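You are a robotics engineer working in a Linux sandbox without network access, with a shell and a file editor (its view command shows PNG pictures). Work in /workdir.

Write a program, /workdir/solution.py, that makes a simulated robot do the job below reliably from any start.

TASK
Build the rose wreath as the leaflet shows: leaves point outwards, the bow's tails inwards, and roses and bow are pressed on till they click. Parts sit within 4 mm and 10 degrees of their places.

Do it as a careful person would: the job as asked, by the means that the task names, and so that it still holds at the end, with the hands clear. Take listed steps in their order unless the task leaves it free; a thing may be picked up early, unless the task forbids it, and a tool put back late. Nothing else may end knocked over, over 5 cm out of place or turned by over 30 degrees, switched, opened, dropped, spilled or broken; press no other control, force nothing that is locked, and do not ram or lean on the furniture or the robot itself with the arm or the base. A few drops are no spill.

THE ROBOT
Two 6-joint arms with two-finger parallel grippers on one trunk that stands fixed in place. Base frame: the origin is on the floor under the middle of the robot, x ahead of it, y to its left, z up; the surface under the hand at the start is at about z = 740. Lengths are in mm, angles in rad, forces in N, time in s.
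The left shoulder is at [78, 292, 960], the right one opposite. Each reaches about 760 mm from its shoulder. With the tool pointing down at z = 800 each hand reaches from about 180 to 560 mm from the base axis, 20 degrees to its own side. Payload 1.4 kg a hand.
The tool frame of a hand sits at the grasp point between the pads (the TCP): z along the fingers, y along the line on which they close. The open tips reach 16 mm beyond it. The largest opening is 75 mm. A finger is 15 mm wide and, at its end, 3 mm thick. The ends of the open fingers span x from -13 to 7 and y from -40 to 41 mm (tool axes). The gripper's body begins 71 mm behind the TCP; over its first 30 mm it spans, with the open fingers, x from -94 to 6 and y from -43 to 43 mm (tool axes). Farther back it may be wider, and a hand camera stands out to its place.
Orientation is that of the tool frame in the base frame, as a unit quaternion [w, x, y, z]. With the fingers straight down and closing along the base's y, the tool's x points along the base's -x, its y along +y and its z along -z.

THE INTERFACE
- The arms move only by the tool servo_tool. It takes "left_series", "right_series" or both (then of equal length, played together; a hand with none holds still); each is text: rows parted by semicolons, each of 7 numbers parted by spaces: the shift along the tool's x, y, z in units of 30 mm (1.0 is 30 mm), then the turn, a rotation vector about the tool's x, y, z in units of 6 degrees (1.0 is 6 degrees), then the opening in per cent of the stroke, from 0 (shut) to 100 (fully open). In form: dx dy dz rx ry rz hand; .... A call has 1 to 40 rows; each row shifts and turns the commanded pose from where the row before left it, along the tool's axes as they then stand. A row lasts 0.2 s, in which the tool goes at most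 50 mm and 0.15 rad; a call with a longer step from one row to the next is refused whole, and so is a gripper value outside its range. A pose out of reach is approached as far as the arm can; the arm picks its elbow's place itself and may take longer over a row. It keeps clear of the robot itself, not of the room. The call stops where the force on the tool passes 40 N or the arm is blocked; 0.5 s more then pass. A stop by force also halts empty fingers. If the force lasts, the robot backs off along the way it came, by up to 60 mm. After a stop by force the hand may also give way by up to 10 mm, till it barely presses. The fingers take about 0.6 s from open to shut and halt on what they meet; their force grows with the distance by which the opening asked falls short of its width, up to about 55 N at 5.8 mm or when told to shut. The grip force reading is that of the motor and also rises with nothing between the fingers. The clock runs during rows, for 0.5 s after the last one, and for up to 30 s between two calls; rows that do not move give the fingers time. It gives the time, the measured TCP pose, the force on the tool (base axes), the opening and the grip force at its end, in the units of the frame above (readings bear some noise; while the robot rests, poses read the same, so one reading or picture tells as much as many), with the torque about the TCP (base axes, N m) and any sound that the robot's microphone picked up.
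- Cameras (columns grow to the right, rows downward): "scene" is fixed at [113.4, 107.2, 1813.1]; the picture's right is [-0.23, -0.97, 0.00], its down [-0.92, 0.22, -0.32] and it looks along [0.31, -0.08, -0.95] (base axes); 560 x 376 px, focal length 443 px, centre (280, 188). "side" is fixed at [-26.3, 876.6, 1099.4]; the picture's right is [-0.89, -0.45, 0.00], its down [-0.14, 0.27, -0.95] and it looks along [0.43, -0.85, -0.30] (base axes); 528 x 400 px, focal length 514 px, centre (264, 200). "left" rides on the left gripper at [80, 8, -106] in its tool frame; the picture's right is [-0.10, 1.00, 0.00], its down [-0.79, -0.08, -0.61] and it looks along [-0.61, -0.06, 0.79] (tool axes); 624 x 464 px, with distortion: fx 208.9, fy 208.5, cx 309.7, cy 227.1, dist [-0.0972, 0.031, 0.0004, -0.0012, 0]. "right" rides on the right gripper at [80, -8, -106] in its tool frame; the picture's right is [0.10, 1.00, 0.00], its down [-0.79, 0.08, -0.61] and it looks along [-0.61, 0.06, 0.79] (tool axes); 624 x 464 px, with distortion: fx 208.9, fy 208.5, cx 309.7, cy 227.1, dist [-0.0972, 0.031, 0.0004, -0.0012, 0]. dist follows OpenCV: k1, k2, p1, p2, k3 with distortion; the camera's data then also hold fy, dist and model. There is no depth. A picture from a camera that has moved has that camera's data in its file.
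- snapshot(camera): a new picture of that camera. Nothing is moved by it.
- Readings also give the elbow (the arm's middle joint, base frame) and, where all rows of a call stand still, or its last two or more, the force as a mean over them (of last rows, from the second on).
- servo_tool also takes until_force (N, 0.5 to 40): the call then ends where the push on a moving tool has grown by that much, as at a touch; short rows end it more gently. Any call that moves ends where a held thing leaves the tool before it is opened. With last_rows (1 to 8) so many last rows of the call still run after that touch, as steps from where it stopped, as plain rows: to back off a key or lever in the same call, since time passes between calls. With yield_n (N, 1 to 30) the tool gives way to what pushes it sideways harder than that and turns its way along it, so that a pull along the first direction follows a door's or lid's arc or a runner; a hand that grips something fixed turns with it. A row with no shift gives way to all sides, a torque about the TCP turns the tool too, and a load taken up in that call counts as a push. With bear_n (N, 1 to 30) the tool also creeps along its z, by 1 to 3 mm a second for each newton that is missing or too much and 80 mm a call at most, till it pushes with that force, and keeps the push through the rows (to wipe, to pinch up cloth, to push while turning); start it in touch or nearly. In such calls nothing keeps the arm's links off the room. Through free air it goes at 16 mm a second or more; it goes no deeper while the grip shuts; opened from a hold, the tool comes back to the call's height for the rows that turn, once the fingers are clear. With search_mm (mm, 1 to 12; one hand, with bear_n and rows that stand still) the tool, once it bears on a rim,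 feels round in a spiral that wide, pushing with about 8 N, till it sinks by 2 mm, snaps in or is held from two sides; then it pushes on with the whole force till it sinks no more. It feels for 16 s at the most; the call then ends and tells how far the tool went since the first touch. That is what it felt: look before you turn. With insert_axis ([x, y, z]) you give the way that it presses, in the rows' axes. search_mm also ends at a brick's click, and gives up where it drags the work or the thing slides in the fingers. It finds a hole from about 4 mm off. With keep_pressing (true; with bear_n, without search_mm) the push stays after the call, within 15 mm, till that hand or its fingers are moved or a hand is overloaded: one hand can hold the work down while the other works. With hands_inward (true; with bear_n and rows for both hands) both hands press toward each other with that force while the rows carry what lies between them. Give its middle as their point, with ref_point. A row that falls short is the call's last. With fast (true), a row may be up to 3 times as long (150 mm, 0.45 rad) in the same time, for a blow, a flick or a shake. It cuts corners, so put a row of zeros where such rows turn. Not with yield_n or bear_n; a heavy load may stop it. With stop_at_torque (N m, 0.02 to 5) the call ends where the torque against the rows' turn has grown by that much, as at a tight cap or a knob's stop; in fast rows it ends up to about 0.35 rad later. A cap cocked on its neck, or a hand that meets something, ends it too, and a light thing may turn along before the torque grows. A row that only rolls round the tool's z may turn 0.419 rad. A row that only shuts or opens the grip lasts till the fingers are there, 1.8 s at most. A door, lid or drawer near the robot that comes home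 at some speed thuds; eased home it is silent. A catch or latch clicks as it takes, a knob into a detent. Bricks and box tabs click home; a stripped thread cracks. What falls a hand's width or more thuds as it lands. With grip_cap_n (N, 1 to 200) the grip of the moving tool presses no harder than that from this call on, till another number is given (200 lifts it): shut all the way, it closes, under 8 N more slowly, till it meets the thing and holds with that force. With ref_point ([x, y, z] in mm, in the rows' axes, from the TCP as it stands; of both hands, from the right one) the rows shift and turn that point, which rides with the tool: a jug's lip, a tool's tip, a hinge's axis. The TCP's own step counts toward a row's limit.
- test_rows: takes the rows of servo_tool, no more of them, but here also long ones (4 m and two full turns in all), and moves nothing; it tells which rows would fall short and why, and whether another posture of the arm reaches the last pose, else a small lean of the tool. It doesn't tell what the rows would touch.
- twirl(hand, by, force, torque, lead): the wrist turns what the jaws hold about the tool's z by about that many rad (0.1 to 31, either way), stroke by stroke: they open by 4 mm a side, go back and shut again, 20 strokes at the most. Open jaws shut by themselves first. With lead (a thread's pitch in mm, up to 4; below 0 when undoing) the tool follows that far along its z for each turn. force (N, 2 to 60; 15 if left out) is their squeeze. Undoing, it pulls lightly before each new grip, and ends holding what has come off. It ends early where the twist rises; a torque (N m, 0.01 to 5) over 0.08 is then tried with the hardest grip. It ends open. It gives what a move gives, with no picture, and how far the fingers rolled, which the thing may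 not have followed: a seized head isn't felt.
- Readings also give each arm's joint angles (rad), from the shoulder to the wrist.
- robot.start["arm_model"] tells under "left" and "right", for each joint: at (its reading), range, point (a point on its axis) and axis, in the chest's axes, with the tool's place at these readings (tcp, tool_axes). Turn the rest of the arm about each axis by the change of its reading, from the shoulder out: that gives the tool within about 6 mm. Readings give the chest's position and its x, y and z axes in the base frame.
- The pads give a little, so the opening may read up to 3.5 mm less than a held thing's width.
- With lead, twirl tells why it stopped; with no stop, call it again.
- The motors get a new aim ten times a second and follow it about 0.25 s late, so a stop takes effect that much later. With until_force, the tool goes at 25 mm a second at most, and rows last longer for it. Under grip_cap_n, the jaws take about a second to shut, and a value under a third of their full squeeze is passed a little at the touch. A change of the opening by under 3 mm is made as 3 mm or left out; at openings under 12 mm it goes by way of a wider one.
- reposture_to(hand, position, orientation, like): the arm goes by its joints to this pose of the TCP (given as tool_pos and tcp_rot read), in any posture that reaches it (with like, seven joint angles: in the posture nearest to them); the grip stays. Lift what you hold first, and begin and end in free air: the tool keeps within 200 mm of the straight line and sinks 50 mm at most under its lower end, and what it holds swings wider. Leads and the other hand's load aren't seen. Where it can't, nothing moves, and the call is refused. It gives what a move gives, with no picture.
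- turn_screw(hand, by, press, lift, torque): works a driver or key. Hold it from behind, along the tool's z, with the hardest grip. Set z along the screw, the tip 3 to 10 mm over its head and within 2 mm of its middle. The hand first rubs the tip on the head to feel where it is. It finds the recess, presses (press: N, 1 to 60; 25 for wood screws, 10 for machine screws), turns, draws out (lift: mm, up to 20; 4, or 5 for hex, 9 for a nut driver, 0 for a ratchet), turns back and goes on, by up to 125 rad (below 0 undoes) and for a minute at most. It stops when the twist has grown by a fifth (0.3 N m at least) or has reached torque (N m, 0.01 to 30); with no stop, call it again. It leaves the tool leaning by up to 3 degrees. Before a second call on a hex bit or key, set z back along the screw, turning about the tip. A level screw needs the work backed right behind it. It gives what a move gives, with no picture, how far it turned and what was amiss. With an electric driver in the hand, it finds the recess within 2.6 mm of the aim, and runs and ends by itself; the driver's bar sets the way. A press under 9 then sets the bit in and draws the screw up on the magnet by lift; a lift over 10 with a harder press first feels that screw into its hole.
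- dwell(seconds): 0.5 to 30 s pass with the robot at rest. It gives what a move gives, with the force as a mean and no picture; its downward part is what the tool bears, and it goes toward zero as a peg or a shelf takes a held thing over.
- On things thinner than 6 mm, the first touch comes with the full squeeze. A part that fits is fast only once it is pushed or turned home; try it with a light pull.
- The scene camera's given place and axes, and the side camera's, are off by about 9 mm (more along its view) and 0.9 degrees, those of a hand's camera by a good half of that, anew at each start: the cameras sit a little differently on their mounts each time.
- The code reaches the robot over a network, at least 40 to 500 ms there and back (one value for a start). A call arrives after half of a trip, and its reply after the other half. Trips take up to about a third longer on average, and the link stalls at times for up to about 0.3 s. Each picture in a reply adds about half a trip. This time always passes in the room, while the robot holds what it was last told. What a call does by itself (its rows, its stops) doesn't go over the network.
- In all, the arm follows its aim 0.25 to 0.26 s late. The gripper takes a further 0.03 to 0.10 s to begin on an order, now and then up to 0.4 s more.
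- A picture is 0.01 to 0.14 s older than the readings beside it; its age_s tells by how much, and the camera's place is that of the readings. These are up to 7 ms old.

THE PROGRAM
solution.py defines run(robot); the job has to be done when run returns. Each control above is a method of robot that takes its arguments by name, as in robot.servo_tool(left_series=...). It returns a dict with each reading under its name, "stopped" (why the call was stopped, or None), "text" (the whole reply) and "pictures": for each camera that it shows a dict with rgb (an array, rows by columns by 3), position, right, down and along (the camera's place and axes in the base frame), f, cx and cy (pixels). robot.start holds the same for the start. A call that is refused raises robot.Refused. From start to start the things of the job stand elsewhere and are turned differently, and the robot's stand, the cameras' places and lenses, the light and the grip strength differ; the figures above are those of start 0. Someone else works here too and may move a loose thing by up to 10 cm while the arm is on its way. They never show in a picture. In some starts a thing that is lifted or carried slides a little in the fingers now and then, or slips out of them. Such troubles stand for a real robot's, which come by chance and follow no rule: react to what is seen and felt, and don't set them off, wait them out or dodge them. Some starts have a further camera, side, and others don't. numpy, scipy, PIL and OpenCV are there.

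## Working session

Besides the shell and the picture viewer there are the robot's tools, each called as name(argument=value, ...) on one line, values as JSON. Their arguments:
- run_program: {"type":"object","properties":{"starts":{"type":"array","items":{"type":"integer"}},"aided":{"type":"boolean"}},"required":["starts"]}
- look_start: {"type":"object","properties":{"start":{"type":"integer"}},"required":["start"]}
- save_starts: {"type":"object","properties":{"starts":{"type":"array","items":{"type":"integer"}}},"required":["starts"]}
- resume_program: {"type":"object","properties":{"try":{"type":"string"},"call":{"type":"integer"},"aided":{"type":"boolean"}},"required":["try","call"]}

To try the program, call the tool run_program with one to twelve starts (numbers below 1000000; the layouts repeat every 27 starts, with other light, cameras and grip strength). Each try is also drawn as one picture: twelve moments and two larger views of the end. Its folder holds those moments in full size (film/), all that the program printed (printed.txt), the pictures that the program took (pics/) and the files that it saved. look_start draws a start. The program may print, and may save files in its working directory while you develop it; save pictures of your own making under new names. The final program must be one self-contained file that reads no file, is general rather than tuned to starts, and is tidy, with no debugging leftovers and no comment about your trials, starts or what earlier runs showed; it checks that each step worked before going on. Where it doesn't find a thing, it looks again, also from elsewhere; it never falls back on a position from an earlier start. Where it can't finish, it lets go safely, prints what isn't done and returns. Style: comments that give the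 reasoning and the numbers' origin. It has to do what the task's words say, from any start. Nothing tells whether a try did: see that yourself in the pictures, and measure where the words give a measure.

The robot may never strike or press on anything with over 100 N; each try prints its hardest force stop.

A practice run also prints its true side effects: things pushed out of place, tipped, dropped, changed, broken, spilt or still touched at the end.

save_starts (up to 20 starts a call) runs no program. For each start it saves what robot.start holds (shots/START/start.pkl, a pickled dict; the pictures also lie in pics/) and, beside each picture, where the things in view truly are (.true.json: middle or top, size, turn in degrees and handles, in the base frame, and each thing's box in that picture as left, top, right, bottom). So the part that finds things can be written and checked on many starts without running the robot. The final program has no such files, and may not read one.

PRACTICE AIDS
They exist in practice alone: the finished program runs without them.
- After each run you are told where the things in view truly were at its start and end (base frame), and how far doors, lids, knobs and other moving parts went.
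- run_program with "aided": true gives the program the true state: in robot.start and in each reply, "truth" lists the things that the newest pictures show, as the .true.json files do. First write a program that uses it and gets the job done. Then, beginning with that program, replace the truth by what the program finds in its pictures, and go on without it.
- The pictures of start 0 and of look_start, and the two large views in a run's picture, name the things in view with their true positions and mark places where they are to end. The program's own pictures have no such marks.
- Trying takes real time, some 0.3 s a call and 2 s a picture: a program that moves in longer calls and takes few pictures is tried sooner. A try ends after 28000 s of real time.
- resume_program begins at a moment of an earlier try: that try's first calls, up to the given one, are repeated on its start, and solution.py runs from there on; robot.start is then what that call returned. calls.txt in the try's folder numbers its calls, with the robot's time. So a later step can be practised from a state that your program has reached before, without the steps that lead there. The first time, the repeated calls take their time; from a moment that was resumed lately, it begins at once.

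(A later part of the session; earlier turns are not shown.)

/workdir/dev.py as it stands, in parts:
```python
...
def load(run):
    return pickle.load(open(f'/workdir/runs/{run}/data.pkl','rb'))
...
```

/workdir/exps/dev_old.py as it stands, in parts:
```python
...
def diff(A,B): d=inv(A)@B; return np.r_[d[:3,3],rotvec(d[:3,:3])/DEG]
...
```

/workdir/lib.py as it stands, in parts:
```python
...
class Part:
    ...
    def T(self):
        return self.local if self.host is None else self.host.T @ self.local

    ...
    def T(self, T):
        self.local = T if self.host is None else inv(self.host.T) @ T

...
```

```bash
cd /workdir && export OMP_NUM_THREADS=1 && cat > t_.py <<'E'
import pickle, numpy as np
np.set_printoptions(precision=1,suppress=True,linewidth=200)
BIAS=np.array([0,0,4,0,0,0])/1000
for run in ('052_start7','052_start3'):
    L=pickle.load(open(f'runs/{run}/drift.pkl','rb'))
    for P in range(4):
        S=[l for l in L if l['p']==P]
        print(run,'posture',P)
        for a,b in (('over','down'),('over1','down1')):
            o=[l for l in S if l['tag']==a]; d=[l for l in S if l['tag']==b]
            D=np.array([(y['tool']-x['tool'])[:3,3] for x,y in zip(o,d)])
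            dq=np.array([(y['q']-x['q'])*1000 for x,y in zip(o,d)])
            O=np.array([(x['tool']-x['T'])[:3,3] for x in o])
            print('  ',b,'move mean',D.mean(0),'sd',D.std(0),'dq mean',dq.mean(0),'sd',dq.std(0),'| over',O.mean(0),O.std(0))
        print('   J[:,1]*-9/Jz',(-9*S[-1]['J'][:3,1]/S[-1]['J'][2,1]))
        for size in (.1,.5):
            j=[l for l in S if l['tag']=='jit' and l['size']==size]
            tau=np.array([l['J'].T@np.r_[np.array(l['f'])/1000,l['t']] for l in j])
            lead=tau/np.array([80,80,80,20,10,10])*1000
            q=np.array([l['q'] for l in j])*1000
            print('   jit',size,'lead sd',lead.std(0),'step sd',np.diff(lead,axis=0).std(0),'mean',lead.mean(0),'q range',np.ptp(q,axis=0))
E
python3 t_.py
```

```text
052_start7 posture 0
   down move mean [ 0.7 -0.7 -6.2] sd [1.1 1.1 1. ] dq mean [  2.    7.7  17.  -28.2   0.3  -0.4] sd [5.7 3.1 7.7 6.5 4.3 1.9] | over [ 0.4 -0.1  0.1] [0.3 0.2 0.9]
   down1 move mean [-1.3  0.9 -6. ] sd [0.4 0.2 1.4] dq mean [ 0.  12.4  0.3  0.2  0.  -0.4] sd [1.1 2.7 1.7 1.8 1.3 0.9] | over [-0.3  0.3 -0.2] [0.6 0.3 0.8]
   J[:,1]*-9/Jz [-1.9  1.2 -9. ]
   jit 0.1 lead sd [ 1.1  2.7  4.1 12.   3.2  2.3] step sd [ 1.5  3.1  4.7 14.1  3.7  3.3] mean [ -0.8  -2.   -4.8 -15.7   4.    1.2] q range [1.4 2.5 5.1 2.6 0.7 1.2]
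   jit 0.5 lead sd [ 1.3  2.5  4.1 11.8  3.5  2.1] step sd [ 1.6  3.2  5.  14.6  4.6  3.2] mean [ 0.1 -0.3 -1.5 -5.3  1.7  1.4] q range [1.6 2.3 4.5 4.7 2.9 1.5]
052_start7 posture 1
   down move mean [ 0.3 -0.9 -8.4] sd [1.  0.5 0.7] dq mean [  2.   13.5  15.  -29.   -1.8   0.2] sd [6.1 2.7 4.6 4.3 2.7 1.1] | over [-0.1  0.2 -0.1] [0.4 0.2 0.2]
   down1 move mean [-2.   1.  -6.9] sd [0.2 0.2 0.8] dq mean [-0.4 19.3 -1.2  1.3 -0.8 -1.1] sd [1.1 1.3 2.1 2.4 1.2 1.1] | over [ 0.   0.  -0.2] [0.2 0.3 0.4]
   J[:,1]*-9/Jz [-2.7  1.3 -9. ]
   jit 0.1 lead sd [0.7 1.3 1.8 5.1 3.6 3.1] step sd [1.  1.5 1.9 5.3 4.1 4.1] mean [ 1.3  2.2  2.9  6.  -4.6 -0.2] q range [2.3 2.5 5.3 3.3 1.  1.6]
   jit 0.5 lead sd [0.4 1.  1.3 3.6 2.3 2.5] step sd [0.7 1.4 1.7 4.9 3.1 4.2] mean [ 0.1  2.   3.3  7.8 -0.3 -0.7] q range [0.9 0.9 1.9 1.3 0.2 0.9]
052_start7 posture 2
   down move mean [ 0.2 -0.9 -7.7] sd [0.7 0.6 0.5] dq mean [ -2.1  12.5  16.2 -32.6  -6.7   0.1] sd [6.2 2.5 2.1 2.7 3.6 1.2] | over [ 0.2 -0.  -0.1] [0.3 0.2 0.2]
   down1 move mean [-2.4  1.6 -6.8] sd [0.4 0.4 0.8] dq mean [-0.4 24.2 -0.7  0.5 -1.  -1.5] sd [1.5 3.4 1.6 1.9 1.5 1.5] | over [ 0.1 -0.1 -0.1] [0.2 0.2 0.4]
   J[:,1]*-9/Jz [-3.3  2.2 -9. ]
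   jit 0.1 lead sd [0.9 0.6 0.8 1.7 3.5 2.1] step sd [1.2 0.6 0.8 2.2 4.5 3.2] mean [ 0.1  2.3  1.7  0.2  2.6 -1. ] q range [0.9 2.2 2.2 2.6 1.8 0.9]
   jit 0.5 lead sd [0.8 0.8 1.2 3.2 3.1 1.8] step sd [0.8 1.1 1.3 4.3 3.9 2.8] mean [ 0.1  1.9  1.6  0.1  1.6 -1.5] q range [2.4 1.9 2.2 2.4 0.9 1. ]
052_start7 posture 3
   down move mean [ 0.4 -0.5 -5.9] sd [0.7 0.8 0.7] dq mean [  1.5  10.2  12.5 -25.3   0.4  -0. ] sd [6.  3.4 6.8 6.5 3.3 0.9] | over [-0.  -0.2  0. ] [0.3 0.2 0.5]
   down1 move mean [-1.1  0.3 -4.3] sd [0.3 0.2 1. ] dq mean [ 0.   9.7  0.7 -0.3 -0.8  0.3] sd [1.  2.2 2.1 1.5 1.  0.9] | over [-0.3  0.  -0.2] [0.5 0.3 0.3]
   J[:,1]*-9/Jz [-2.1  0.7 -9. ]
   jit 0.1 lead sd [0.8 1.8 3.2 8.7 3.1 2.3] step sd [1.  2.2 3.5 9.6 4.6 3.3] mean [-0.9  2.1  1.6  2.6  3.5 -3.9] q range [1.2 2.  3.8 5.  3.1 2.4]
   jit 0.5 lead sd [1.  1.6 3.1 8.7 2.9 1.8] step sd [1.4 1.8 2.  5.  3.9 2.2] mean [-1.   1.5  0.3 -0.8  3.4 -3.3] q range [1.1 1.4 3.1 3.4 1.1 0.8]
052_start3 posture 0
   down move mean [-0.1  0.  -3.4] sd [0.9 0.9 2. ] dq mean [ -0.1  -0.3  15.9 -18.9  -0.9  -0.5] sd [5.5 1.7 8.7 6.7 3.2 1. ] | over [ 0.2 -0.1  0.8] [0.5 0.4 0.7]
   down1 move mean [-0.2 -0.  -0.3] sd [0.1 0.1 0.2] dq mean [ 0.8  0.5  0.7 -0.2 -0.2 -0.1] sd [0.7 1.2 2.3 2.3 1.1 1.7] | over [-0.1  0.2  0.4] [0.3 0.5 0.6]
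   J[:,1]*-9/Jz [-1.8  1.1 -9. ]
   jit 0.1 lead sd [ 1.4  3.2  5.3 15.5  3.4  1.4] step sd [ 2.1  4.   6.5 18.9  5.   2.2] mean [ -1.1  -3.1  -9.9 -34.3   3.2   4. ] q range [1.3 2.5 4.  1.7 0.7 1.2]
   jit 0.5 lead sd [0.9 1.7 3.  9.5 3.2 1.7] step sd [ 0.9  2.7  4.1 11.9  4.3  1. ] mean [ -1.2  -3.6 -10.7 -36.8   3.6   3.9] q range [1.4 2.1 2.6 0.8 0.5 1.8]
052_start3 posture 1
   down move mean [-0.4  0.5 -6.8] sd [0.6 0.8 0.4] dq mean [ -2.5   8.   19.5 -26.2  -0.7  -0.6] sd [5.6 1.6 3.  3.4 1.4 1.1] | over [-0.1  0.2 -0. ] [0.3 0.4 0.3]
   down1 move mean [-1.7  0.9 -5.2] sd [0.3 0.2 0.9] dq mean [ 0.1 15.4  0.   1.2  0.9 -0.7] sd [1.4 2.9 2.6 2.3 0.9 0.9] | over [-0.1  0.1  0.2] [0.3 0.2 0.6]
   J[:,1]*-9/Jz [-2.6  1.3 -9. ]
   jit 0.1 lead sd [1.1 1.  2.2 7.  3.3 1.3] step sd [1.3 1.5 2.8 8.3 4.1 1.9] mean [-0.7  1.2 -0.9 -6.5  0.4  1.8] q range [1.1 3.3 4.4 3.8 1.3 1.1]
   jit 0.5 lead sd [0.8 1.  1.  2.8 3.1 2.3] step sd [1.  1.5 1.6 3.8 4.2 3.7] mean [-0.1  0.7 -0.7 -4.8 -0.5  0.5] q range [0.2 0.5 2.5 2.3 0.  0.2]
052_start3 posture 2
   down move mean [-0.8  0.6 -8.9] sd [0.8 0.5 0.3] dq mean [  1.3  17.9  16.3 -29.    0.6   0.2] sd [6.8 2.1 2.4 2.4 2.3 2.4] | over [ 0.1 -0.   0.2] [0.3 0.2 0.3]
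   down1 move mean [-3.3  2.5 -8.8] sd [0.7 0.5 1.7] dq mean [-0.5 29.5 -0.6  2.2  1.3 -0.7] sd [1.8 4.  1.6 1.1 1.2 1.4] | over [-0.2  0.1 -0.1] [0.3 0.1 0.3]
   J[:,1]*-9/Jz [-3.4  2.4 -9. ]
   jit 0.1 lead sd [0.8 0.9 1.5 3.9 3.9 3.2] step sd [1.3 1.4 1.8 4.1 6.1 4.7] mean [-0.2  0.1 -2.  -7.5 -1.  -0.5] q range [1.5 0.6 0.7 1.  0.  1.5]
   jit 0.5 lead sd [0.6 0.9 1.  2.3 2.5 1.7] step sd [0.9 1.4 1.6 3.4 4.2 2.2] mean [ 0.3  0.3 -1.7 -7.1 -1.8 -0.4] q range [1.7 0.4 1.1 0.7 0.  1.4]
052_start3 posture 3
   down move mean [ 1.3 -0.6 -4.9] sd [1.2 1.  1.5] dq mean [  0.5  10.4   9.5 -25.4  -1.1   0.1] sd [5.5 4.  4.9 4.1 2.3 1.3] | over [0.1 0.1 0.3] [0.4 0.3 0.7]
   down1 move mean [-0.9  0.4 -3.2] sd [0.6 0.2 2.4] dq mean [-0.4  8.4 -0.9  2.2 -0.1 -0.1] sd [1.  3.6 1.3 1.5 1.8 1.2] | over [-0.   0.1  0.2] [0.3 0.2 0.3]
   J[:,1]*-9/Jz [-2.2  0.8 -9. ]
   jit 0.1 lead sd [0.9 1.5 2.2 5.5 2.2 2.9] step sd [1.1 2.5 2.9 7.1 3.1 4. ] mean [-0.2  2.4  1.8  3.9 -0.8  1.4] q range [1.9 1.7 6.  3.9 3.5 2.6]
   jit 0.5 lead sd [1.4 1.6 2.1 5.4 4.4 2.2] step sd [1.8 2.2 2.2 5.3 5.1 3.3] mean [-0.6  2.1  1.6  3.5 -0.5  1.7] q range [1.9 1.9 4.1 4.7 1.7 1.3]
```

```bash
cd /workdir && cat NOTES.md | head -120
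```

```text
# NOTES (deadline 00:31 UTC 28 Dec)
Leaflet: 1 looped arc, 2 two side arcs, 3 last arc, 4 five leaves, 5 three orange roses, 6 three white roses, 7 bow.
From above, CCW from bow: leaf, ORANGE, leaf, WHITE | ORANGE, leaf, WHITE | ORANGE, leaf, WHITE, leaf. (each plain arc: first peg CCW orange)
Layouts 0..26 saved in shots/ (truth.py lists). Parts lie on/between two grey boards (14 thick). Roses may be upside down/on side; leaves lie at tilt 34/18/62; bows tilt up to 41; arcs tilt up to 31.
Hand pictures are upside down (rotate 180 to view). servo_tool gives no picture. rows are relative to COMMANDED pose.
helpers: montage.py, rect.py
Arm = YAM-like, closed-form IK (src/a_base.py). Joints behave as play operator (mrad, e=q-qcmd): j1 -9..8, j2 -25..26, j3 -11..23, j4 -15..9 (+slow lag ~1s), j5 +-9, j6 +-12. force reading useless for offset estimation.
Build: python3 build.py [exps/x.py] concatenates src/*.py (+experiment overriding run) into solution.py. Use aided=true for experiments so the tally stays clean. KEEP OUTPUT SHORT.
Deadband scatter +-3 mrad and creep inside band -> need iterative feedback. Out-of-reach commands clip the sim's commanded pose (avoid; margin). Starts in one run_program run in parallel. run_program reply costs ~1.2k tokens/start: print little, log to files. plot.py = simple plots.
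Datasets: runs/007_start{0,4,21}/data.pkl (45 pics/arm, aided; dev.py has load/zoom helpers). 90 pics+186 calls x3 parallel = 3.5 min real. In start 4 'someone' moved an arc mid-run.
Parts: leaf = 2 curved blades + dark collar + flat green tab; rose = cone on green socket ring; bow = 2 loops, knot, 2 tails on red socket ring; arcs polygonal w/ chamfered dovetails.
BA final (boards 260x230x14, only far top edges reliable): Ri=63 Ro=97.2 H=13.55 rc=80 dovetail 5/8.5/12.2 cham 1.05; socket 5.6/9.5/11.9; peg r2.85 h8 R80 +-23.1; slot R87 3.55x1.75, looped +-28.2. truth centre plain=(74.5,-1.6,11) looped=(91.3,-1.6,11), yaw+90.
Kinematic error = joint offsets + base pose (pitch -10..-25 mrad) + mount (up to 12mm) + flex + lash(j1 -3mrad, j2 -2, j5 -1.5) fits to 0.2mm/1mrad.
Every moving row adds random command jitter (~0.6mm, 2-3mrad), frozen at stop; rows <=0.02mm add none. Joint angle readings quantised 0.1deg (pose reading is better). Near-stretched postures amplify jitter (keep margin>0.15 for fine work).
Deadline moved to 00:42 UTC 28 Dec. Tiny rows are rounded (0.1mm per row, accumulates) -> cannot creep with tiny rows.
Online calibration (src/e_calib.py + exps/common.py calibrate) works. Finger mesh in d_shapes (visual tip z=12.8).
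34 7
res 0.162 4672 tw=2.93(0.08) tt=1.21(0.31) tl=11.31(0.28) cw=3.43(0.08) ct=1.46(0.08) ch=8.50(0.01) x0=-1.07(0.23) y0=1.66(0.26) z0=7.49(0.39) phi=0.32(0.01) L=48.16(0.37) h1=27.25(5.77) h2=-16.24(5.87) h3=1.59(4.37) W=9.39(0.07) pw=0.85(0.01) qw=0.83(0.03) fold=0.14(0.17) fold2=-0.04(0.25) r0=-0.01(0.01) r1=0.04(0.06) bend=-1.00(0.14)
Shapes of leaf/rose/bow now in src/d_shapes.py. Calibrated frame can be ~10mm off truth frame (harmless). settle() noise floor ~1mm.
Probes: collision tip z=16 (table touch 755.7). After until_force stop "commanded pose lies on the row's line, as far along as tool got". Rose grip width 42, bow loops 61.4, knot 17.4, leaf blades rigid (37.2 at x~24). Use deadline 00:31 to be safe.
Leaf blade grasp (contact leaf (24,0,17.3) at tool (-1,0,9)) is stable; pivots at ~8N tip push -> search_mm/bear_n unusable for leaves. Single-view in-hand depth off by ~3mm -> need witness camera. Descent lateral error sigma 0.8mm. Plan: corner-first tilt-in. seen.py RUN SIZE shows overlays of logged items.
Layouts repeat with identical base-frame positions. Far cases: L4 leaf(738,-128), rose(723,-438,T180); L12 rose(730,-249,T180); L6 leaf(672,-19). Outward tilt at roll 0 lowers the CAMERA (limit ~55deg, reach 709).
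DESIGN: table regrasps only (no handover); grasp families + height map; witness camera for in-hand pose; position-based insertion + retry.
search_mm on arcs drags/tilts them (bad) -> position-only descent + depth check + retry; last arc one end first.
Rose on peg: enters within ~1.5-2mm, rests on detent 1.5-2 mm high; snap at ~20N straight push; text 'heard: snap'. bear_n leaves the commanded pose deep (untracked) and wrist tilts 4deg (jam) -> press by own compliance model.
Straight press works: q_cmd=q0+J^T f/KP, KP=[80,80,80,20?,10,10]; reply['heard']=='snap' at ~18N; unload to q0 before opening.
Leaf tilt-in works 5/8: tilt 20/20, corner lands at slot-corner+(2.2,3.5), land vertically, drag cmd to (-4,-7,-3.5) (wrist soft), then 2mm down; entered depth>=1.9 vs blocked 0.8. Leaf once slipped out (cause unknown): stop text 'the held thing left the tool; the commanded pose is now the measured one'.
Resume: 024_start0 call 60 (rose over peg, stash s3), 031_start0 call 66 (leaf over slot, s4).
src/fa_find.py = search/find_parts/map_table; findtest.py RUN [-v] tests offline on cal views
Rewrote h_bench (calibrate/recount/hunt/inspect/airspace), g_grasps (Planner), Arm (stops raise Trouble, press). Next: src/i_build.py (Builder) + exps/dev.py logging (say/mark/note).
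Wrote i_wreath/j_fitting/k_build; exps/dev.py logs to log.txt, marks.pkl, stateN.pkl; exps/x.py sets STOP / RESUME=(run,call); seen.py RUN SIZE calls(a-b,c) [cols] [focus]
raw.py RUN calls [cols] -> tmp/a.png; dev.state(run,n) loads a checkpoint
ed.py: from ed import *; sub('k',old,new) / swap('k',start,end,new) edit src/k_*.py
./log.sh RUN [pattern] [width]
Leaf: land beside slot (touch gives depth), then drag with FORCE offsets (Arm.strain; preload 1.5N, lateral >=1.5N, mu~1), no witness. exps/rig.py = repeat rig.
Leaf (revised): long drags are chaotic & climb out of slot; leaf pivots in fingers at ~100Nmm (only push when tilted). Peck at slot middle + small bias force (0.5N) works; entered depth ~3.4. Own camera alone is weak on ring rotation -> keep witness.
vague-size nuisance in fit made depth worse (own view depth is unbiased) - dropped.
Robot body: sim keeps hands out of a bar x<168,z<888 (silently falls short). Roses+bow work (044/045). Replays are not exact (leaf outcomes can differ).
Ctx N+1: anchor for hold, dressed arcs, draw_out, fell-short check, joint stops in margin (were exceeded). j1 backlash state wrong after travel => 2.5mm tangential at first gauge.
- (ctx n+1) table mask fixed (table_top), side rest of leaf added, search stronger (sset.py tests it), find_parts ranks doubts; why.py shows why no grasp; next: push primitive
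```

```bash
cd /workdir && export OMP_NUM_THREADS=1 && cat leaves.py && python3 leaves.py 051_start3 051_start10 | cut -c1-220 | head -90
```

```text
import sys,re
for run in sys.argv[1:]:
    out=''
    for l in open(f'/workdir/runs/{run}/log.txt'):
        l=re.sub(r'\s+',' ',l).replace('[ ','[').replace(' ]',']').strip()
        if 'BRING' in l: last=l
        if 'witness' in l: last+=' |'+l.split('witness')[1]
        if 'leaf over' in l:
            if last: out+='\n'+last; last=None
            out+='\n   '+l.split()[0]+' '+l.split('over ')[1]
        elif re.match(r'\d+ leaf \[',l): out+=' '+{'-0.45':'p','-0.2,':'S','0, 0,':'D'}[l.split('[')[1][:5]]+'['+l.split('[')[2]
        elif 'holds leaf' in l and out and not out.endswith('|'): out+=' H'+l.split('leaf')[1]+'|'
    print(run,out)
051_start3 
433 BRING 0.5 seat (3, -1) [371.6 125.1 776.5] lean 29 room 0.31 | 1.4 0.0 265.0 [0.5 0.7 0.5] own [0.1 -0.9 0.5]
   454 [2.6 4.1 3.3] p[2. 3.2 -2.] p[2.2 1.6 -3.9] S[1.9 1.1 -9.5] D[2.2 1.2 -10.5] H 3 [3.7 -4.2 4.4] [-2.9 -4.2 -1.]|
487 BRING 0.1 seat (0, 1) [321.3 -66.6 776.4] lean 2 room 0.35 | 1.5 0.0 265.0 [0.5 -0.7 0.5] own [-0.4 -0.1 0.9]
   504 [1.5 3.2 2.4] p[2.4 5.2 -0.3] p[2.4 4.9 -0.]
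   524 [1.9 3.7 1.9] p[2.5 5.2 -0.1]
   538 [1.5 4.5 2.7] p[2.2 8.5 0.6]
   556 [1.5 3.6 3.1] p[1.8 3.4 -0.7] p[1.9 3.3 -0.7] p[2.2 2.7 -1.1]
   575 [3.4 4.2 2.4] p[2.9 6. -0.2] p[3.3 5.5 0.1]
   588 [0.1 3.6 2.4] p[1.2 5.4 0.2]
   606 [3.5 2.2 2.3] p[5.2 2.6 0.4]
   616 [0.6 5. 2.3] p[1.6 5. -0.4] p[1.9 4.8 -0.4] p[1.8 4.6 -0.5]
   638 [1.1 1.6 2.1] p[1.9 2.8 -1.3] p[2. 2.2 -1.9] p[2. 1.3 -2.9] S[0.5 -1.5 -9.4] D[0.6 -0.8 -9.4] H 0 [-0. -1.1 0.3] [0.2 3.3 0.6]|
673 BRING 0.4 seat (1, 1) [437.6 -84.3 776.9] lean 21 room 0.35 | 1.5 0.0 265.0 [0.5 0.7 0.5] own [-0.2 -0.1 1.]
   692 [2. 3.9 2.5] p[5.4 2.4 -0.8]
   708 [2. 4. 2.6] p[1.7 0.8 -3.1] S[1.3 -0.6 -9.1] D[1. -0. -10.] H 1 [0.5 -0.5 0.8] [-0.6 2.8 0.]|
738 BRING 0.4 seat (3, -1) [359.5 123. 777.3] lean 13 room 0.13 | 1.0 0.0 215.0 [0.6 0.6 0.5] own [0.1 -0.7 0.7]
   759 [2.1 3.9 2.4] p[1.3 1.3 -3.2] S[1.3 0.3 -9.4] D[1. 0.2 -7.6] H 3 [1.8 -0.5 3.2] [-2. 2.8 0.5]|
787 BRING 0.1 seat (3, -1) [355.3 118.4 776.9] lean 1 room 0.63 | 1.9 0.0 390.0 [0.1 -0.9 0.5] own [-0.3 0.2 0.9]
   801 [1.8 3.7 2.5] p[1.8 2.6 1.3]
   814 [1.6 3.9 2.7] p[1.4 4.2 2.1]
   827 [1.8 4.5 2.6] p[2.3 3.3 1.5]
   841 [2.6 2.4 2.3] p[2.7 0.6 -0.8] p[2.7 0.6 -1.] p[2.8 0.6 -1.]
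   860 [3. 4.7 2.7] p[3. 5. 1.8]
   874 [0.7 2.6 2.5] p[2.6 0.7 -0.9] p[2.7 0.6 -0.8] p[2.7 0.8 -1.2]
   894 [3.3 2.9 2.1] p[2.7 0.8 -1.] p[2.8 0.7 -1.1] p[2.8 0.8 -1.3]
   914 [1.3 5.3 2.3] p[1.4 4.7 1.6]
   928 [0.4 1.6 2.8] p[0.1 1. 2.6]
   938 [4.1 4.3 2.7] p[3.4 4. 1.3]
942 BRING 0.1 seat (3, -1) [355.1 116.9 776.7] lean 1 room 0.62 | 1.9 0.0 390.0 [0.1 -0.9 0.5] own [-0.3 0.2 0.9]
   962 [2.2 3.5 2.6] p[2.1 2.8 1.5]
   979 [2. 3.2 2.] p[2.5 3.2 1.3]
   991 [1.3 3.9 2.6] p[2. 2.4 0.9]
   1009 [2.7 2.2 2.7] p[2.7 2.3 1.]
   1021 [3. 4.1 1.8] p[2.9 3.3 1.5]
   1042 [0.2 3.4 2.8] p[2.6 0.7 -1.2] p[2.6 0.6 -1.2] p[2.7 0.6 -1.3]
   1061 [3.7 2.3 2.6] p[2.9 2.3 0.9]
   1070 [1.5 5.7 2.6] p[2.1 5.2 1.8]
   1088 [-0.2 2.3 2.7] p[-0.5 2.4 2.4]
   1108 [3. 4.9 2.9] p[3.5 4.5 1.7]
1145 BRING 0.1 seat (0, -1) [284. 26.8 782.5] lean 1 room 0.53 | 1.3 0.0 265.0 [0.1 0.9 0.5] own [-0.3 -0.2 0.9]
   1162 [1.9 3.6 2.2] p[0.4 4.2 -1.1] p[0.5 3.6 -1.1] p[0.6 3.1 -1.5]
   1184 [2.4 3.7 2.7] p[0.7 3.1 -1.3] p[0.8 2.8 -1.5] p[1.4 0.7 -3.3] S[0.1 -0.8 -8.5] D[0.1 -0.6 -9.5] H 0 [0.4 0.6 0.7] [0.3 3. -0.2]|
1242 BRING 0.5 seat (2, -1) [500.8 51.2 777.6] lean 30 room 0.30 | 1.5 0.0 265.0 [-0.2 0.9 0.4] own [-0.9 -0.2 0.5]
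   1254 [1.4 3.6 2.8] p[0.9 2.9 -1.6] p[1.2 1.5 -3.7] S[0.4 0.7 -9.8] H 2 [0.3 0.1 0.5] [-0.4 3.3 -0.1]|
1283 BRING 0.1 seat (3, -1) [355.3 115.9 782.7] lean 1 room 0.62 | 1.9 0.0 390.0 [0.1 -0.9 0.5] own [-0.3 0.2 0.9]
   1300 [1.6 4.1 2.5] p[1.6 2.7 1.3]
   1323 [0.9 4.1 2.8] p[1. 3.7 1.7]
   1342 [0.7 4.6 2.7] p[0.6 3.8 1.7]
   1354 [1.8 2.3 3.1] p[2.4 0.4 -1.1] p[2.4 0.5 -1.3] p[2.5 0.5 -1.5] S[1.3 0.4 -7.2] D[1.4 1.1 -8.1] D[1.4 1. -8.3] H 3 [1.2 -0.3 1.9] [-0.2 2.6 0.4]|
051_start10 
321 BRING 0.2 seat (2, -1) [292.4 80. 780.5] lean 7 room 0.26 | 1.3 0.0 265.0 [-0.2 0.8 0.5] own [-0.2 -0.3 0.9]
   347 [1.9 3.5 1.4] p[1.8 2.5 -0.5] p[1.6 0.5 -2.5] S[0.6 -0.1 -6.4] D[0.9 -0. -8.7] D[1. 0.2 -9.1] H 2 [0.5 0.2 1.] [0.1 3.2 -0.2]|
578 BRING 0.3 seat (1, -1) [395.4 193.7 781.2] lean 15 room 0.58 | 2.0 0.0 390.0 [0.5 -0.8 0.4] own [-0.2 0.1 1.]
   590 [2.6 3.3 2.9] p[1.7 4.1 -0.5] p[2.3 1.3 -2.] p[2. 0.6 -2.5] S[1.2 -0.1 -6.5] D[1.2 0. -7.8] D[1.3 0.2 -8.1] H 1 [0.9 0.7 1.6] [-0.1 2.1 -0.1]|
652 BRING 0.2 seat (3, 1) [413.8 -25.8 779.9] lean 7 room 0.26 | 1.6 0.0 320.0 [0.4 0.7 0.5] own [-0.2 -0.2 1.]
   663 [1.8 3.6 1.9] p[1.9 3.4 -0.2]
   680 [1.7 4.1 2.4] p[1.6 4.4 -0.]
   700 [-1.5 6. 4.2] p[0.4 5.6 0.3]
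   718 [1.9 2.8 2.8] p[2.1 3.5 -0.1]
   728 [3.3 4.6 2.9] p[3.4 3.8 0.5]
   745 [0.4 2.8 2.2] p[0.7 3.4 0.]
   767 [4.5 2. 2.] p[4.9 1.6 0.6]
   790 [2.4 5.4 1.1] p[2.1 6.1 0.5]
   811 [0.6 1.8 3.2] p[1.8 -0.5 -2.6] S[1.3 -0.6 -9.] D[1.1 -0.3 -9.2] H 3 [2.1 -1.2 2.5] [-0.3 2.2 -0.3]|
886 BRING 0.5 seat (0, 1) [491.1 143.6 777.6] lean 30 room 0.55 | 2.9 0.0 390.0 [0.4 -0.9 0.1] own [-0.7 -0.6 0.4]
   901 [2.1 3.1 2.4] p[2.6 3.5 -1.5] p[2.4 2.9 -1.7] p[1.6 1.9 -2.3] S[0.3 0.7 -9.8] H 0 [0.2 0.2 0.8] [0.7 2.4 -0.3]|
957 BRING 0.3 seat (0, -1) [501.7 41.2 781.1] lean 15 room 0.23 | 1.1 0.0 215.0 [-0.1 -0.8 0.5] own [-0.6 0.6 0.6]
   969 [2.1 3. 2.3] p[2.4 1.7 -4.3] S[1. 0.1 -10.5] H 0 [0.5 0.9 0.4] [0.1 2.4 0.1]|
1602 BRING 0.9 seat (1, 1) [371.1 204.2 780.7] lean 23 room 0.83 | 1.3 0.0 265.0 [-0.1 -0.9 0.5] own [0.1 0.6 0.8]
   1622 [2. 2.8 2.3] p[2.1 5.3 -0.5] p[2.1 5.8 -0.4] p[2. 6. -0.5]
   1644 [1.9 4. 2.3] p[1.9 5.5 -0.5] p[1.7 6.1 -0.3] p[1.8 6.2 -0.4]
   1671 [1.4 4.3 2.9] p[0.9 6.5 -0.5] p[1. 6.9 -0.4] p[0.9 6.9 -0.5]
   1703 [1.5 0.3 4.6] p[1.7 5.5 -0.8] p[1.2 5.8 -0.4] p[1.3 5.6 -0.2]
   1720 [2. 4.7 2.6] p[1.7 5.4 -0.3] p[1.3 5.5 0.1]
   1741 [0.2 2.2 2.4] p[0.2 6.3 -0.6] p[0.1 6.8 -0.2] p[0.3 6.8 -0.]
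   1764 [3.6 3. 2.3] p[2.1 5.4 0.]
   1777 [1.4 5.2 3.] p[0.7 7.7 -0.5] p[0.8 7.8 -0.4] p[0.9 6.7 -0.7]
   1810 [1.3 2.4 2.5] p[0.8 6.9 -0.6] p[0.9 7. -0.6] p[0.9 7.2 -0.5]
   1829 [4.1 4.6 2.] p[4.7 5.3 -0.5]
1867 BRING 0.6 seat (2, -1) [296.9 99. 785.5] lean 2 room 0.29 | 1.2 0.0 265.0 [-0.3 0.8 0.5] own [0.5 -0.4 0.8]
   1894 [1.8 4. 2.9] p[2.8 5. -2.1] p[3.3 5.5 -2.2] p[3.4 5.6 -2.4] S[1.1 4.8 -0.7]
   1927 [2.1 2.4 2.6] p[2.2 4.5 -1.6] p[2.6 5.2 -2.] p[3.1 5.5 -2.3] S[1. 4.4 -0.7] H 0 [-7.7 -5. 2.2] [0.8 3.2 -3.8]|
2048 BRING 0.4 seat (0, 1) [497.4 15. 779.9] lean 22 room 0.34 | 1.8 0.0 320.0 [0.3 -0.9 0.4] own [-0.8 0.4 0.5]
   2077 [0.9 3.7 2.1]
```

```bash
cd /workdir && cat exps/dev.py lg.sh log.sh seen.py check.py
```

```text
import pickle,time,os,json,traceback,resource
np.set_printoptions(precision=1,suppress=True,linewidth=250)
class Counted:
    def __init__(s,r,n=0): s.r,s.n,s.start,s.Refused,s.truth=r,n,r.start,r.Refused,r.start.get('truth')
    def __getattr__(s,name):
        f=getattr(s.r,name)
        def g(**k):
            s.n+=1; r=f(**k)
            if r.get('truth'): s.truth=r['truth']
            odd=[l for l in r['text'].split('\n') if l and not re.match(r'clock|chest|stops so far|.* joints allow a turn|(left|right)_(tool_pos|tcp_rot|ft_force|ft_torque|width|grip_force|joint angles|elbow|mean force):',l)]
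            if odd and name!='snapshot': say('  !!',str(odd)[:300])
            return r
        return g
ROBOT=None
def say(*a):
    with open('log.txt','a') as f: print('%4d'%ROBOT.n,*a,file=f)
def note(b,view,reply): view.picture['call']=ROBOT.n; view.picture['cam']=view.arm.side
def mark(views,tag,*items):
    with open('marks.pkl','ab') as f:
        for v in views:
            if 'call' in v.picture: pickle.dump(dict(call=v.picture['call'],cam=v.picture['cam'],T=v.T,hidden=cv2.imencode('.png',v.hidden)[1],wood=v.wood,board=v.board,tag=tag,items=[i for i in items if i[0]]),f)
class Pk(pickle.Pickler):
    def persistent_id(s,o):
        if o is ROBOT: return 'robot'
        if isinstance(o,Shape): return 'S'+next(k for k in SHAPES if SHAPES[k] is o)
        if isinstance(o,type) and o.__module__==__name__: return 'C'+o.__name__
class Un(pickle.Unpickler):
    def persistent_load(s,p): return ROBOT if p=='robot' else SHAPES[p[1:]] if p[0]=='S' else globals()[p[1:]]
def checkpoint(b):
    import gzip
    b.bench.ground.grown={}
    with gzip.open('state%d.pkl'%ROBOT.n,'wb',1) as f: Pk(f).dump(b)
    say('--- cpu %.0f real %.0f mem %d'%(time.process_time(),time.time()-T0,resource.getrusage(0).ru_maxrss/1024))
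def restore(path):
    import gzip
    b=Un(gzip.open(path,'rb')).load()
    for a in b.bench.arms:
        b.bench.ground.top[:54]=888
        if a.load: grasps_of(a.load.kind).opening(np.array([a.grasp]))
    return b
T0=time.time(); RESUME=None; STOP=None
def run(robot):
    global ROBOT
    cv2.setNumThreads(1)
    ROBOT=Counted(robot,RESUME[1] if RESUME else 0)
    try:
        if RESUME: b=restore('/workdir/runs/%s/state%d.pkl'%RESUME)
        else: b=Builder(ROBOT); b.survey(); say('missing',b.bench.missing())
        if STOP:
            adv=Builder.advance; Builder.advance=lambda s:not STOP(s) and adv(s)
        b.build(); checkpoint(b)
        if not STOP: b.finish()
    except SystemExit: pass
    except Exception: print(traceback.format_exc()[-300:]); say(traceback.format_exc())
# lg.sh RUN FROM TO [exclude] [width]
awk -v a=$2 -v b=$3 '$1>=a && $1<=b' /workdir/runs/$1/log.txt | grep -vE "find|cpu|settle|\['stops so far: .'\]|${4:-XXX}" | sed -E 's/  +/ /g' | cut -c1-${5:-170}
# log.sh RUN [grep -E pattern] : log without the routine lines
grep -v -E "^ *[0-9]+ +(find|--- cpu|measure|holds|before|width|held 0|settle)" /workdir/runs/$1/log.txt | grep -E "${2:-.}" | cut -c1-${3:-170} | sed -E 's/  +/ /g'
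import sys,os
from dev import *
def marks(run):
    out=[]
    with open(f'/workdir/runs/{run}/marks.pkl','rb') as f:
        while True:
            try: out.append(pickle.load(f))
            except EOFError: return out
def picture(run,call,cam=None):
    snaps=[int(l.split()[0]) for l in open(f'/workdir/runs/{run}/calls.txt') if 'snapshot' in l]
    files=sorted(glob.glob(f'/workdir/runs/{run}/pics/*.png'),key=lambda f:int(os.path.basename(f).split('_')[0]))
    base=files[snaps.index(call)-len(snaps)][:-4]; assert cam is None or base.endswith(cam),base
    p=json.load(open(base+'.json')); p['rgb']=cv2.imread(base+'.png')[...,::-1].copy(); return p
def overlay(v,items,X,size,W=310):
    im,f=zoom(v.picture,X,size,W,v.T,True); im=gamma(im,.7)
    for sh,T in items:
        c=sh.outline(v,T)[0]
        if len(c):
            for u in f(apply(T,sh.marks[c])): cv2.circle(im,tuple((u*16).astype(int)),9,(255,0,255),-1,cv2.LINE_AA,4)
    return im
if __name__=='__main__':
    # seen.py run size(0=auto) calls(a-b,c,...) [cols] [focus x,y,z]: zoomed overlays of marked pictures
    run=sys.argv[1]; size=float(sys.argv[2]); cols=int(sys.argv[4]) if len(sys.argv)>4 else 4; ims=[]
    spans=[[int(x) for x in s.split('-')] for s in sys.argv[3].split(',')]
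    for l in {(l['call'],l['tag'][:4]):l for l in marks(run)}.values():
        if len(sys.argv)>6 and not l['tag'].startswith(sys.argv[6]): continue
        if not l['items'] or not any(s[0]<=l['call']<=s[-1] for s in spans): continue
        v=View(picture(run,l['call'],l['cam']),l['T']); k,T=l['items'][0]
        im=overlay(v,[(SHAPES[k],T) for k,T in l['items']],apply(T,eval(sys.argv[5]) if len(sys.argv)>5 and sys.argv[5]!='-' else SHAPES[k].middle),size or (190 if k in('plain','looped') else 90),1400//cols); cv2.putText(im,'%d %s %s'%(l['call'],l['cam'][0],l['tag']),(4,16),0,.5,(0,255,255),1); ims.append(im)
    montage(ims[:24],'/workdir/tmp/seen.png',cols)
# check.py RUN... : found parts vs truth, and the planner's first cost for each loose part
from seen import *
import truth,time,re
def last_state(run):
    return state(run,max(int(re.findall(r'\d+',os.path.basename(f))[0]) for f in glob.glob(f'/workdir/runs/{run}/state*.pkl')))
def first_state(run):
    return state(run,min(int(re.findall(r'\d+',os.path.basename(f))[0]) for f in glob.glob(f'/workdir/runs/{run}/state*.pkl')))
def cal_views(run,b,count=19):
    snaps=[int(l.split()[0]) for l in open(f'/workdir/runs/{run}/calls.txt') if 'snapshot' in l]
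    files=sorted(glob.glob(f'/workdir/runs/{run}/pics/*.png'),key=lambda f:int(os.path.basename(f).split('_')[0]))[-len(snaps):]
    bench=b.bench; views=[View(picture(run,snaps[0]),bench.scene_pose,*bench.tints['scene'])]
    for c,f in list(zip(snaps,files))[1:count]:
        p=picture(run,c); arm=bench.arms['right' in f]; v=View(p,None,*bench.tints[arm.side]); v.arm,v.width=arm,75
        v.q=arm.kin.inverse(camera_pose(p)@inv(arm.mount))
        v.slack=next((s[2] for s in bench.calibration.sights if np.abs(s[1]-v.q).max()<1e-3),np.zeros(6))
        bench.calibration.place(v); views.append(v)
    return views
def remapped(run):
    b=first_state(run)
    if run<'050':
        b.bench.ground=map_table(cal_views(run,b,19 if run>'049' else 17),b.bench.calibration.boards)
        for arm in b.bench.arms:
            under=b.bench.ground.within(arm.parking[:3,3],200); b.bench.ground.top[under]=np.minimum(b.bench.ground.top,np.maximum(Heights().top,arm.parking[2,3]-60))[under]
    b.wreath=Wreath(b.bench); b.wreath.choose_site(); return b
if __name__=='__main__':
  for run in sys.argv[1:]:
    b=remapped(run); s=int(run.split('start')[1])%27; tr=[t for t in truth.things(s) if re.search('arc|leaf s|rose|bow',t['name'])]
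    out=[]
    for t in tr:
        p=min(b.bench.parts,key=lambda p:np.linalg.norm(p.middle[:2]-t['centre'][:2]))
        if np.linalg.norm(p.middle[:2]-t['centre'][:2])>25: out.append('MISSED %s %s T%d'%(t['name'],t['centre'],t['tilt']))
        elif abs(tilt_of(p.T)/DEG-t['tilt'])>12: out.append('TILT %s %s %d/%d'%(p.kind,t['centre'],tilt_of(p.T)/DEG,t['tilt']))
    for p in b.bench.parts:
        cost,arm,g,T=b.planner(p,True)[1].plan()
        if cost>5.5: out.append('%s(%d,%d)T%d=%.1f'%(p.kind,*p.middle[:2],tilt_of(p.T)/DEG,cost)+('' if arm is None else ' g%d/%.1f r%.2f'%(grasps_of(p.kind).grip[g],grasps_of(p.kind).costs[g],arm.room(T))))
    print(run,b.wreath.site[:2,3].round(),'; '.join(out),flush=True)
```

```bash
cd /workdir && export OMP_NUM_THREADS=1 && ./lg.sh 051_start3 433 486 "off anchor" 230 | head -40; python3 seen.py 051_start3 150 473-486,779-801 4 - 
```

```text
 433 held 0 [ 0.8 -0.7 0.4 -0.7 0.2 -1. ] [159.] [182.]
 433 BRING 0.5 seat (3, -1) [371.6 125.1 776.5] lean 29 room 0.31
 438 witness 1.4 0.0 265.0 [0.5 0.7 0.5] own [ 0.1 -0.9 0.5]
 440 measure [ 0.1 -0.3 0.1 -0. -0.2 -0.2] [ 24. 159.] [ 59. 180.] ring 0.89 [ 1.2 -2.8 -0.5] [ 2.2 -1.7 -0.3] [-0.7 -1.7 -0.2] [ 0.4 -0.9 0.1]
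 444 measure [ 0. -0. -0. 0.1 0. 0. ] [ 24. 147.] [ 61. 178.] ring 0.88 [ 0.4 -0.5 0. ] [ 0.5 -0.4 0. ] [ 0.3 -0.4 0.1] [ 0.3 -0.4 0.1]
 454 leaf over [2.6 4.1 3.3]
 457 measure [-0. 0. 0. -0.1 0.1 0. ] [ 26. 150.] [ 56. 178.] ring 0.89 [-1.7 0.1 -0.6] [-1.5 0.2 -0.8] [-1.8 0.1 -0.9] [-1.7 0.3 -1. ]
 457 leaf [-0.45, -0.45, -1.8] [ 2. 3.2 -2. ]
 460 measure [ 0.1 -0.3 0. -0.2 -0.2 -0.1] [ 26. 143.] [ 58. 182.] ring 0.90 [-0.2 -0.4 0.2] [-0.1 -0.2 0.1] [-0.2 -0.6 0.1] [-0.3 -0.3 0.1]
 460 leaf [-0.45, -0.8, -1.8] [ 2.2 1.6 -3.9]
 463 measure [ 0. 0.1 -0.1 0.8 0.2 -0. ] [ 19. 116.] [ 52. 181.] ring 0.90 [ 0.2 -1.5 0.2] [ 0.7 -0.3 0.2] [-1. -1.2 0.3] [-0.6 -0.1 0.4]
 463 leaf [-0.2, -0.2, -2] [ 1.9 1.1 -9.5]
 466 measure [-0.1 0. 0. -0.1 0. -0.1] [ 17. 118.] [ 53. 183.] ring 0.90 [ 0. 0.3 -0.3] [-0.1 -0.4 -0.3] [0.5 0.4 0. ] [ 0.3 -0.8 -0.3]
 466 leaf [0, 0, -1] [ 2.2 1.2 -10.5]
 470 measure [-1.4 -0.2 1.9 -1.8 1.9 0.4] [55. 7.] [173. 184.] ring 0.66 [-2.6 -5.6 0.9] [-1.4 -4. 0.9] [-4.3 -5. 0.6] [-2.9 -3.2 1. ]
 470 holds leaf 3 [ 3.7 -4.2 4.4] [-2.9 -4.2 -1. ]
 470 SETBACK the leaf does not sit in its place
 470 FETCH leaf [364.9 122.8 762.6] tilt 5
 475 holds leaf 3 [2.1 6.8 1.4] [0.3 3.1 3.4]
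 475 plan 0.1 left grip 0 cost 0.0 lean 3 room 0.66 at [355.1 117.8 759.6]
 477 before [0.7 0.3 0.6] [95.] [98.] 0.41
 482 width 36.4 37.2 [-0.3 1.2 -0.2] [ 0.3 -0. 0.3]
 485 drawn out (np.float64(0.9842437936875589), np.float64(0.9449644795541454))
```

View /workdir/tmp/seen.png

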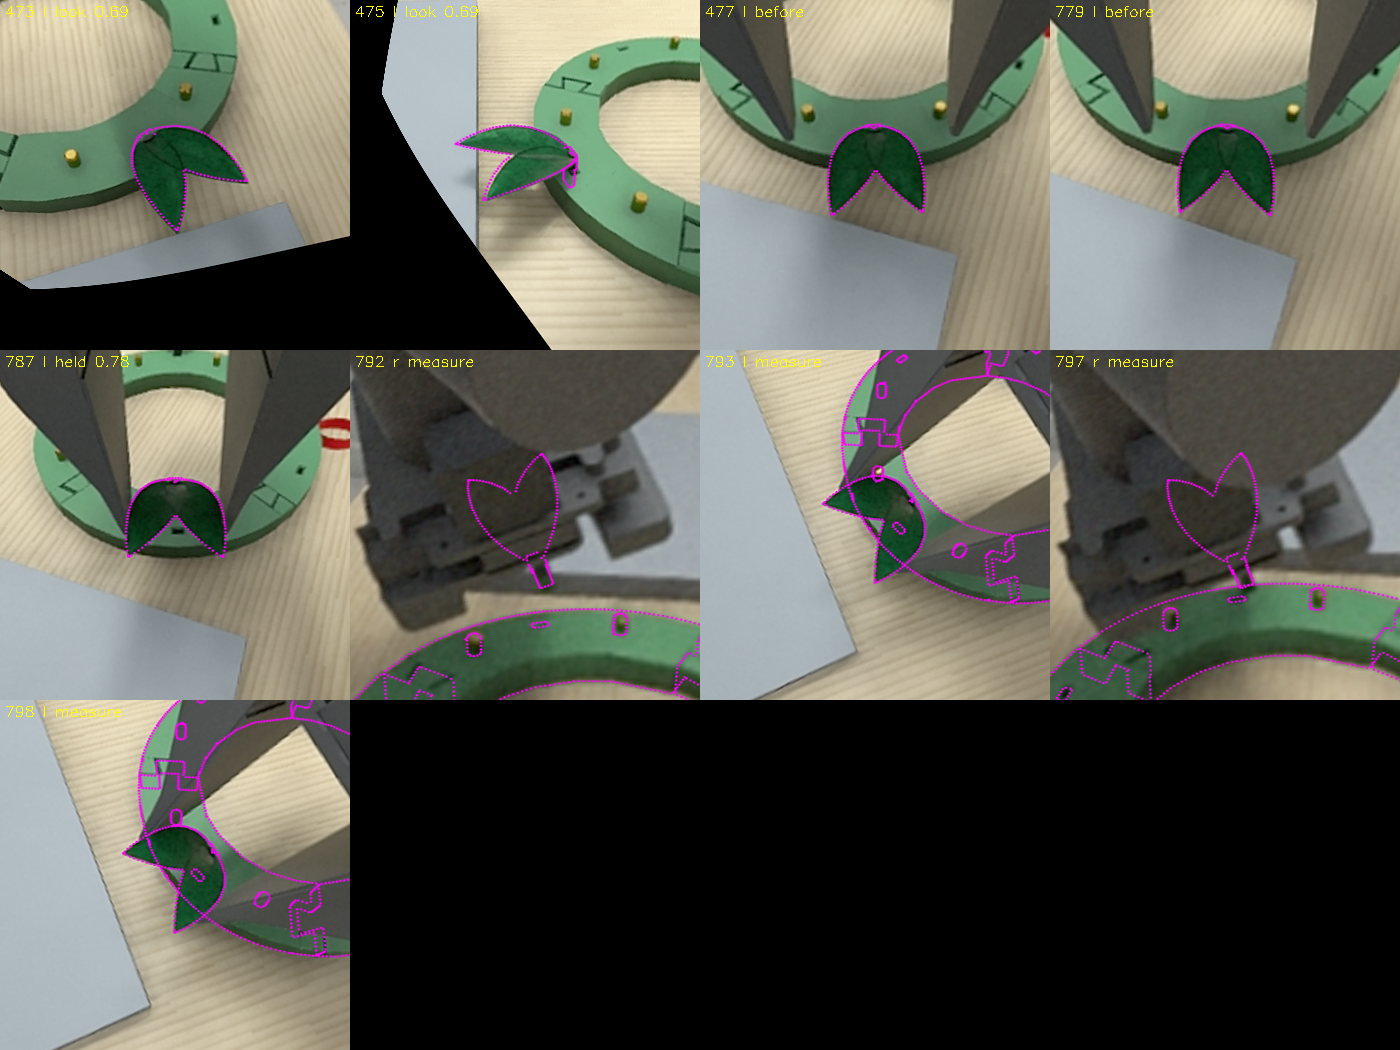

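```bash
cd /workdir && cat src/f_space.py && sed -n '/^def finger/,$p' src/d_shapes.py
```

```text
# ---------------------------------------------------------------- room to move

def stack(R, p):
    """Poses from stacks of rotations and places."""
    T = np.zeros(np.broadcast_shapes(np.shape(R)[:-2], np.shape(p)[:-1]) + (4, 4))
    T[..., :3, :3], T[..., :3, 3], T[..., 3, 3] = R, p, 1
    return T


def spread_out(T, points):
    """The same points carried by each pose of a stack."""
    return points.astype(np.float32) @ T[:, :3, :3].transpose(0, 2, 1).astype(np.float32) + T[:, None, :3, 3].astype(np.float32)


def grid(*axes):
    return np.stack(np.meshgrid(*axes, indexing="ij"), -1).reshape(-1, len(axes))


def finger_back(z):
    """The tool's x at a finger's sloping back; its straight front is at 7 and its end at z = 16."""
    return np.interp(z, [-64, -45, -20, 4, 16], [-94.5, -56.5, -34.5, -13.5, -7])


def finger_points(depths, spacing):
    """Points on both faces of both fingers of a shut gripper."""
    return np.array([[x, side * y, z] for z in depths for side in (-1, 1)
                     for x in np.linspace(finger_back(z), 7, int((7 - finger_back(z)) / spacing) + 2)
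                     for y in (0.01, np.interp(z, [-64, -45, -20, 4, 16], [24, 21, 8, 4.5, 3]))])


TIPS = finger_points((16, 12, 7, 1, -5, -11), 5)
PLATES = finger_points((-21, -33, -45, -55, -64), 14)
BODY = np.vstack([grid(np.linspace(-94, 6, 8), np.linspace(-45, 45, 7), [-72]),  # the rail
                  *(circle(radius, z, 14, (-44, 0)) for radius, z in ((45, -95), (32, -115), (50, -138), (62, -160), (62, -195))),
                  grid(np.linspace(0, 70, 6), [0], [-111]),  # the camera's rod, and its cube of 24 mm
                  grid([-12, 12], [-20, 0, 20], [-12, 12]) @ rot_y(-0.66).T + [87.3, 0, -115.5]])
WRIST = np.array([-44.0, 0, -166])  # a motor stands out from here, away from the robot
# Balls that hold a hand, for keeping the two arms apart: x, y, z and radius.
BALLS = np.array([[0, 0, 0, 42], [-25, 0, -42, 62], [-44, 0, -85, 70], [*WRIST, 70], [35, 0, -111, 25], [87, 0, -115, 28]])


def arm_balls(arm, q):
    tool, joints, axes = arm.kin.chain(q)
    joints[1:4] -= np.outer((joints[1:4] - joints[0]) @ axes[1], axes[1])
    across = np.cross(UP, unit(joints[3] - joints[0]))
    over = unit(np.cross(joints[3] - joints[2], across))  # the forearm runs above the line of its joints
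    motor = apply(tool, WRIST) + 65 * unit(np.cross(tool[:3, 2], across))
    links = np.vstack([np.linspace(joints[1], joints[2], 5), np.linspace(joints[2], joints[3], 6) + 25 * over, joints[3], motor])
    return np.vstack([apply(tool, BALLS[:, :3]), links]), np.r_[BALLS[:, 3], np.full(len(links), 52)]


def apart(first, second):
    """The gap between two sets of balls."""
    return (np.linalg.norm(first[0][:, None] - second[0], axis=2) - first[1][:, None] - second[1]).min()


class Heights:
    """The height of whatever stands on each spot of the table."""

    CELL, CORNER, SIZE = 2.0, np.array([60.0, -820.0]), np.array([450, 820])

    def __init__(self, top=None, table=None):
        if top is None:
            top = np.full(self.SIZE, TABLE, np.float32)
            top[:54] = 888  # the arms keep clear of the robot's own bar, which test_rows shows to end at x = 168
        self.top, self.table = top, table  # the second tells which spots belong to the work space on the table
        self.grown = {}

    def cells(self, points):
        return tuple(np.clip(((points[..., i] - self.CORNER[i]) / self.CELL + 0.5).astype(int), 0, self.SIZE[i] - 1) for i in (0, 1))

    def within(self, point, radius):
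        return np.linalg.norm(np.moveaxis(np.indices(self.SIZE), 0, 2) * self.CELL + self.CORNER - point[:2], axis=2) < radius

    def including(self, things):
        top = self.top.copy()
        for shape, T in things:
            points = apply(T, shape.surface)
            np.maximum.at(top, self.cells(points), points[:, 2])
        return Heights(np.maximum(top, cv2.medianBlur(top, 3)), self.table)

    def under(self, points, radius=0):
        """The greatest height within a radius of each point."""
        size = 2 * max(round(radius / self.CELL), 0) + 1
        if size not in self.grown:
            self.grown[size] = cv2.dilate(self.top, cv2.getStructuringElement(cv2.MORPH_ELLIPSE, (size, size)))
        return self.grown[size][self.cells(points)]

    def room(self, places, level):
        """How far from each place the top stays at a level."""
        flat = (np.abs(self.top - level) < 1) & self.table
        return self.CELL * cv2.distanceTransform(flat.astype(np.uint8), cv2.DIST_L2, 5)[self.cells(places)]

    def clears(self, T, points, beside, above, widths=None):
        """For each pose, whether these points keep their distances; widths opens points on the fingers."""
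        world = spread_out(T, points)
        if widths is not None:
            world += np.sign(points[:, 1:2]).astype(np.float32) * (T[:, None, :3, 1] * np.reshape(widths, (-1, 1, 1)) / 2).astype(np.float32)
        return (world[..., 2] - self.under(world, beside)).min(1, initial=np.inf) > above

    def free(self, T, widths, beside=0, above=0):
        """For each tool pose, whether the hand touches nothing; the distances add to the least ones."""
        motor = spread_out(T, WRIST[None])[:, 0] + 60 * unit([1, 0, 0] - T[:, :3, 2] * T[:, :1, 2])
        widths, free = np.broadcast_to(widths, len(T)), motor[:, 2] - self.under(motor, 56) > 45
        for points, side, top, opens in ((TIPS, 2, 1, True), (BODY, 8, 4, False), (PLATES, 8, 3, True)):
            free[free] = self.clears(T[free], points, side + beside, top + above, widths[free] if opens else None)
        return free
def finger_piece(side):
    """One finger of a shut gripper in the tool frame: at each z its back, front, inner face and outer rib."""
    layers = ((12.8, -3.9, 6.6, 0.0, 2.8), (4, -13.2, 6.1, 0.1, 4.4), (-20, -34.3, 8.2, 1.3, 8.1),
              (-45, -56.2, 6.4, 2.8, 21.0), (-63.7, -94.4, 9.1, 3.1, 24.1))
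    return prism("black", *(at_height(np.array([[back, inner], [front, inner], [front, outer], [back, inner + 2]]) * [1, side], z)
                            for z, back, front, inner, outer in layers))


def fingers(width):
    return [(material, points + [0, side * width / 2, 0], faces)
            for side in (-1, 1) for material, points, faces in [finger_piece(side)]]


@functools.lru_cache(maxsize=8)
def hand_shape(width):
    """What a hand hides in a picture: the fingers, the rail and the body."""
    half = max(50, width / 2 + 27)
    return Shape(fingers(width) + [block("black", [-95, -half, -85], [10, half, -57]),
                                   block("black", [-80, -35, -200], [-10, 35, -85])], spacing=50)
```

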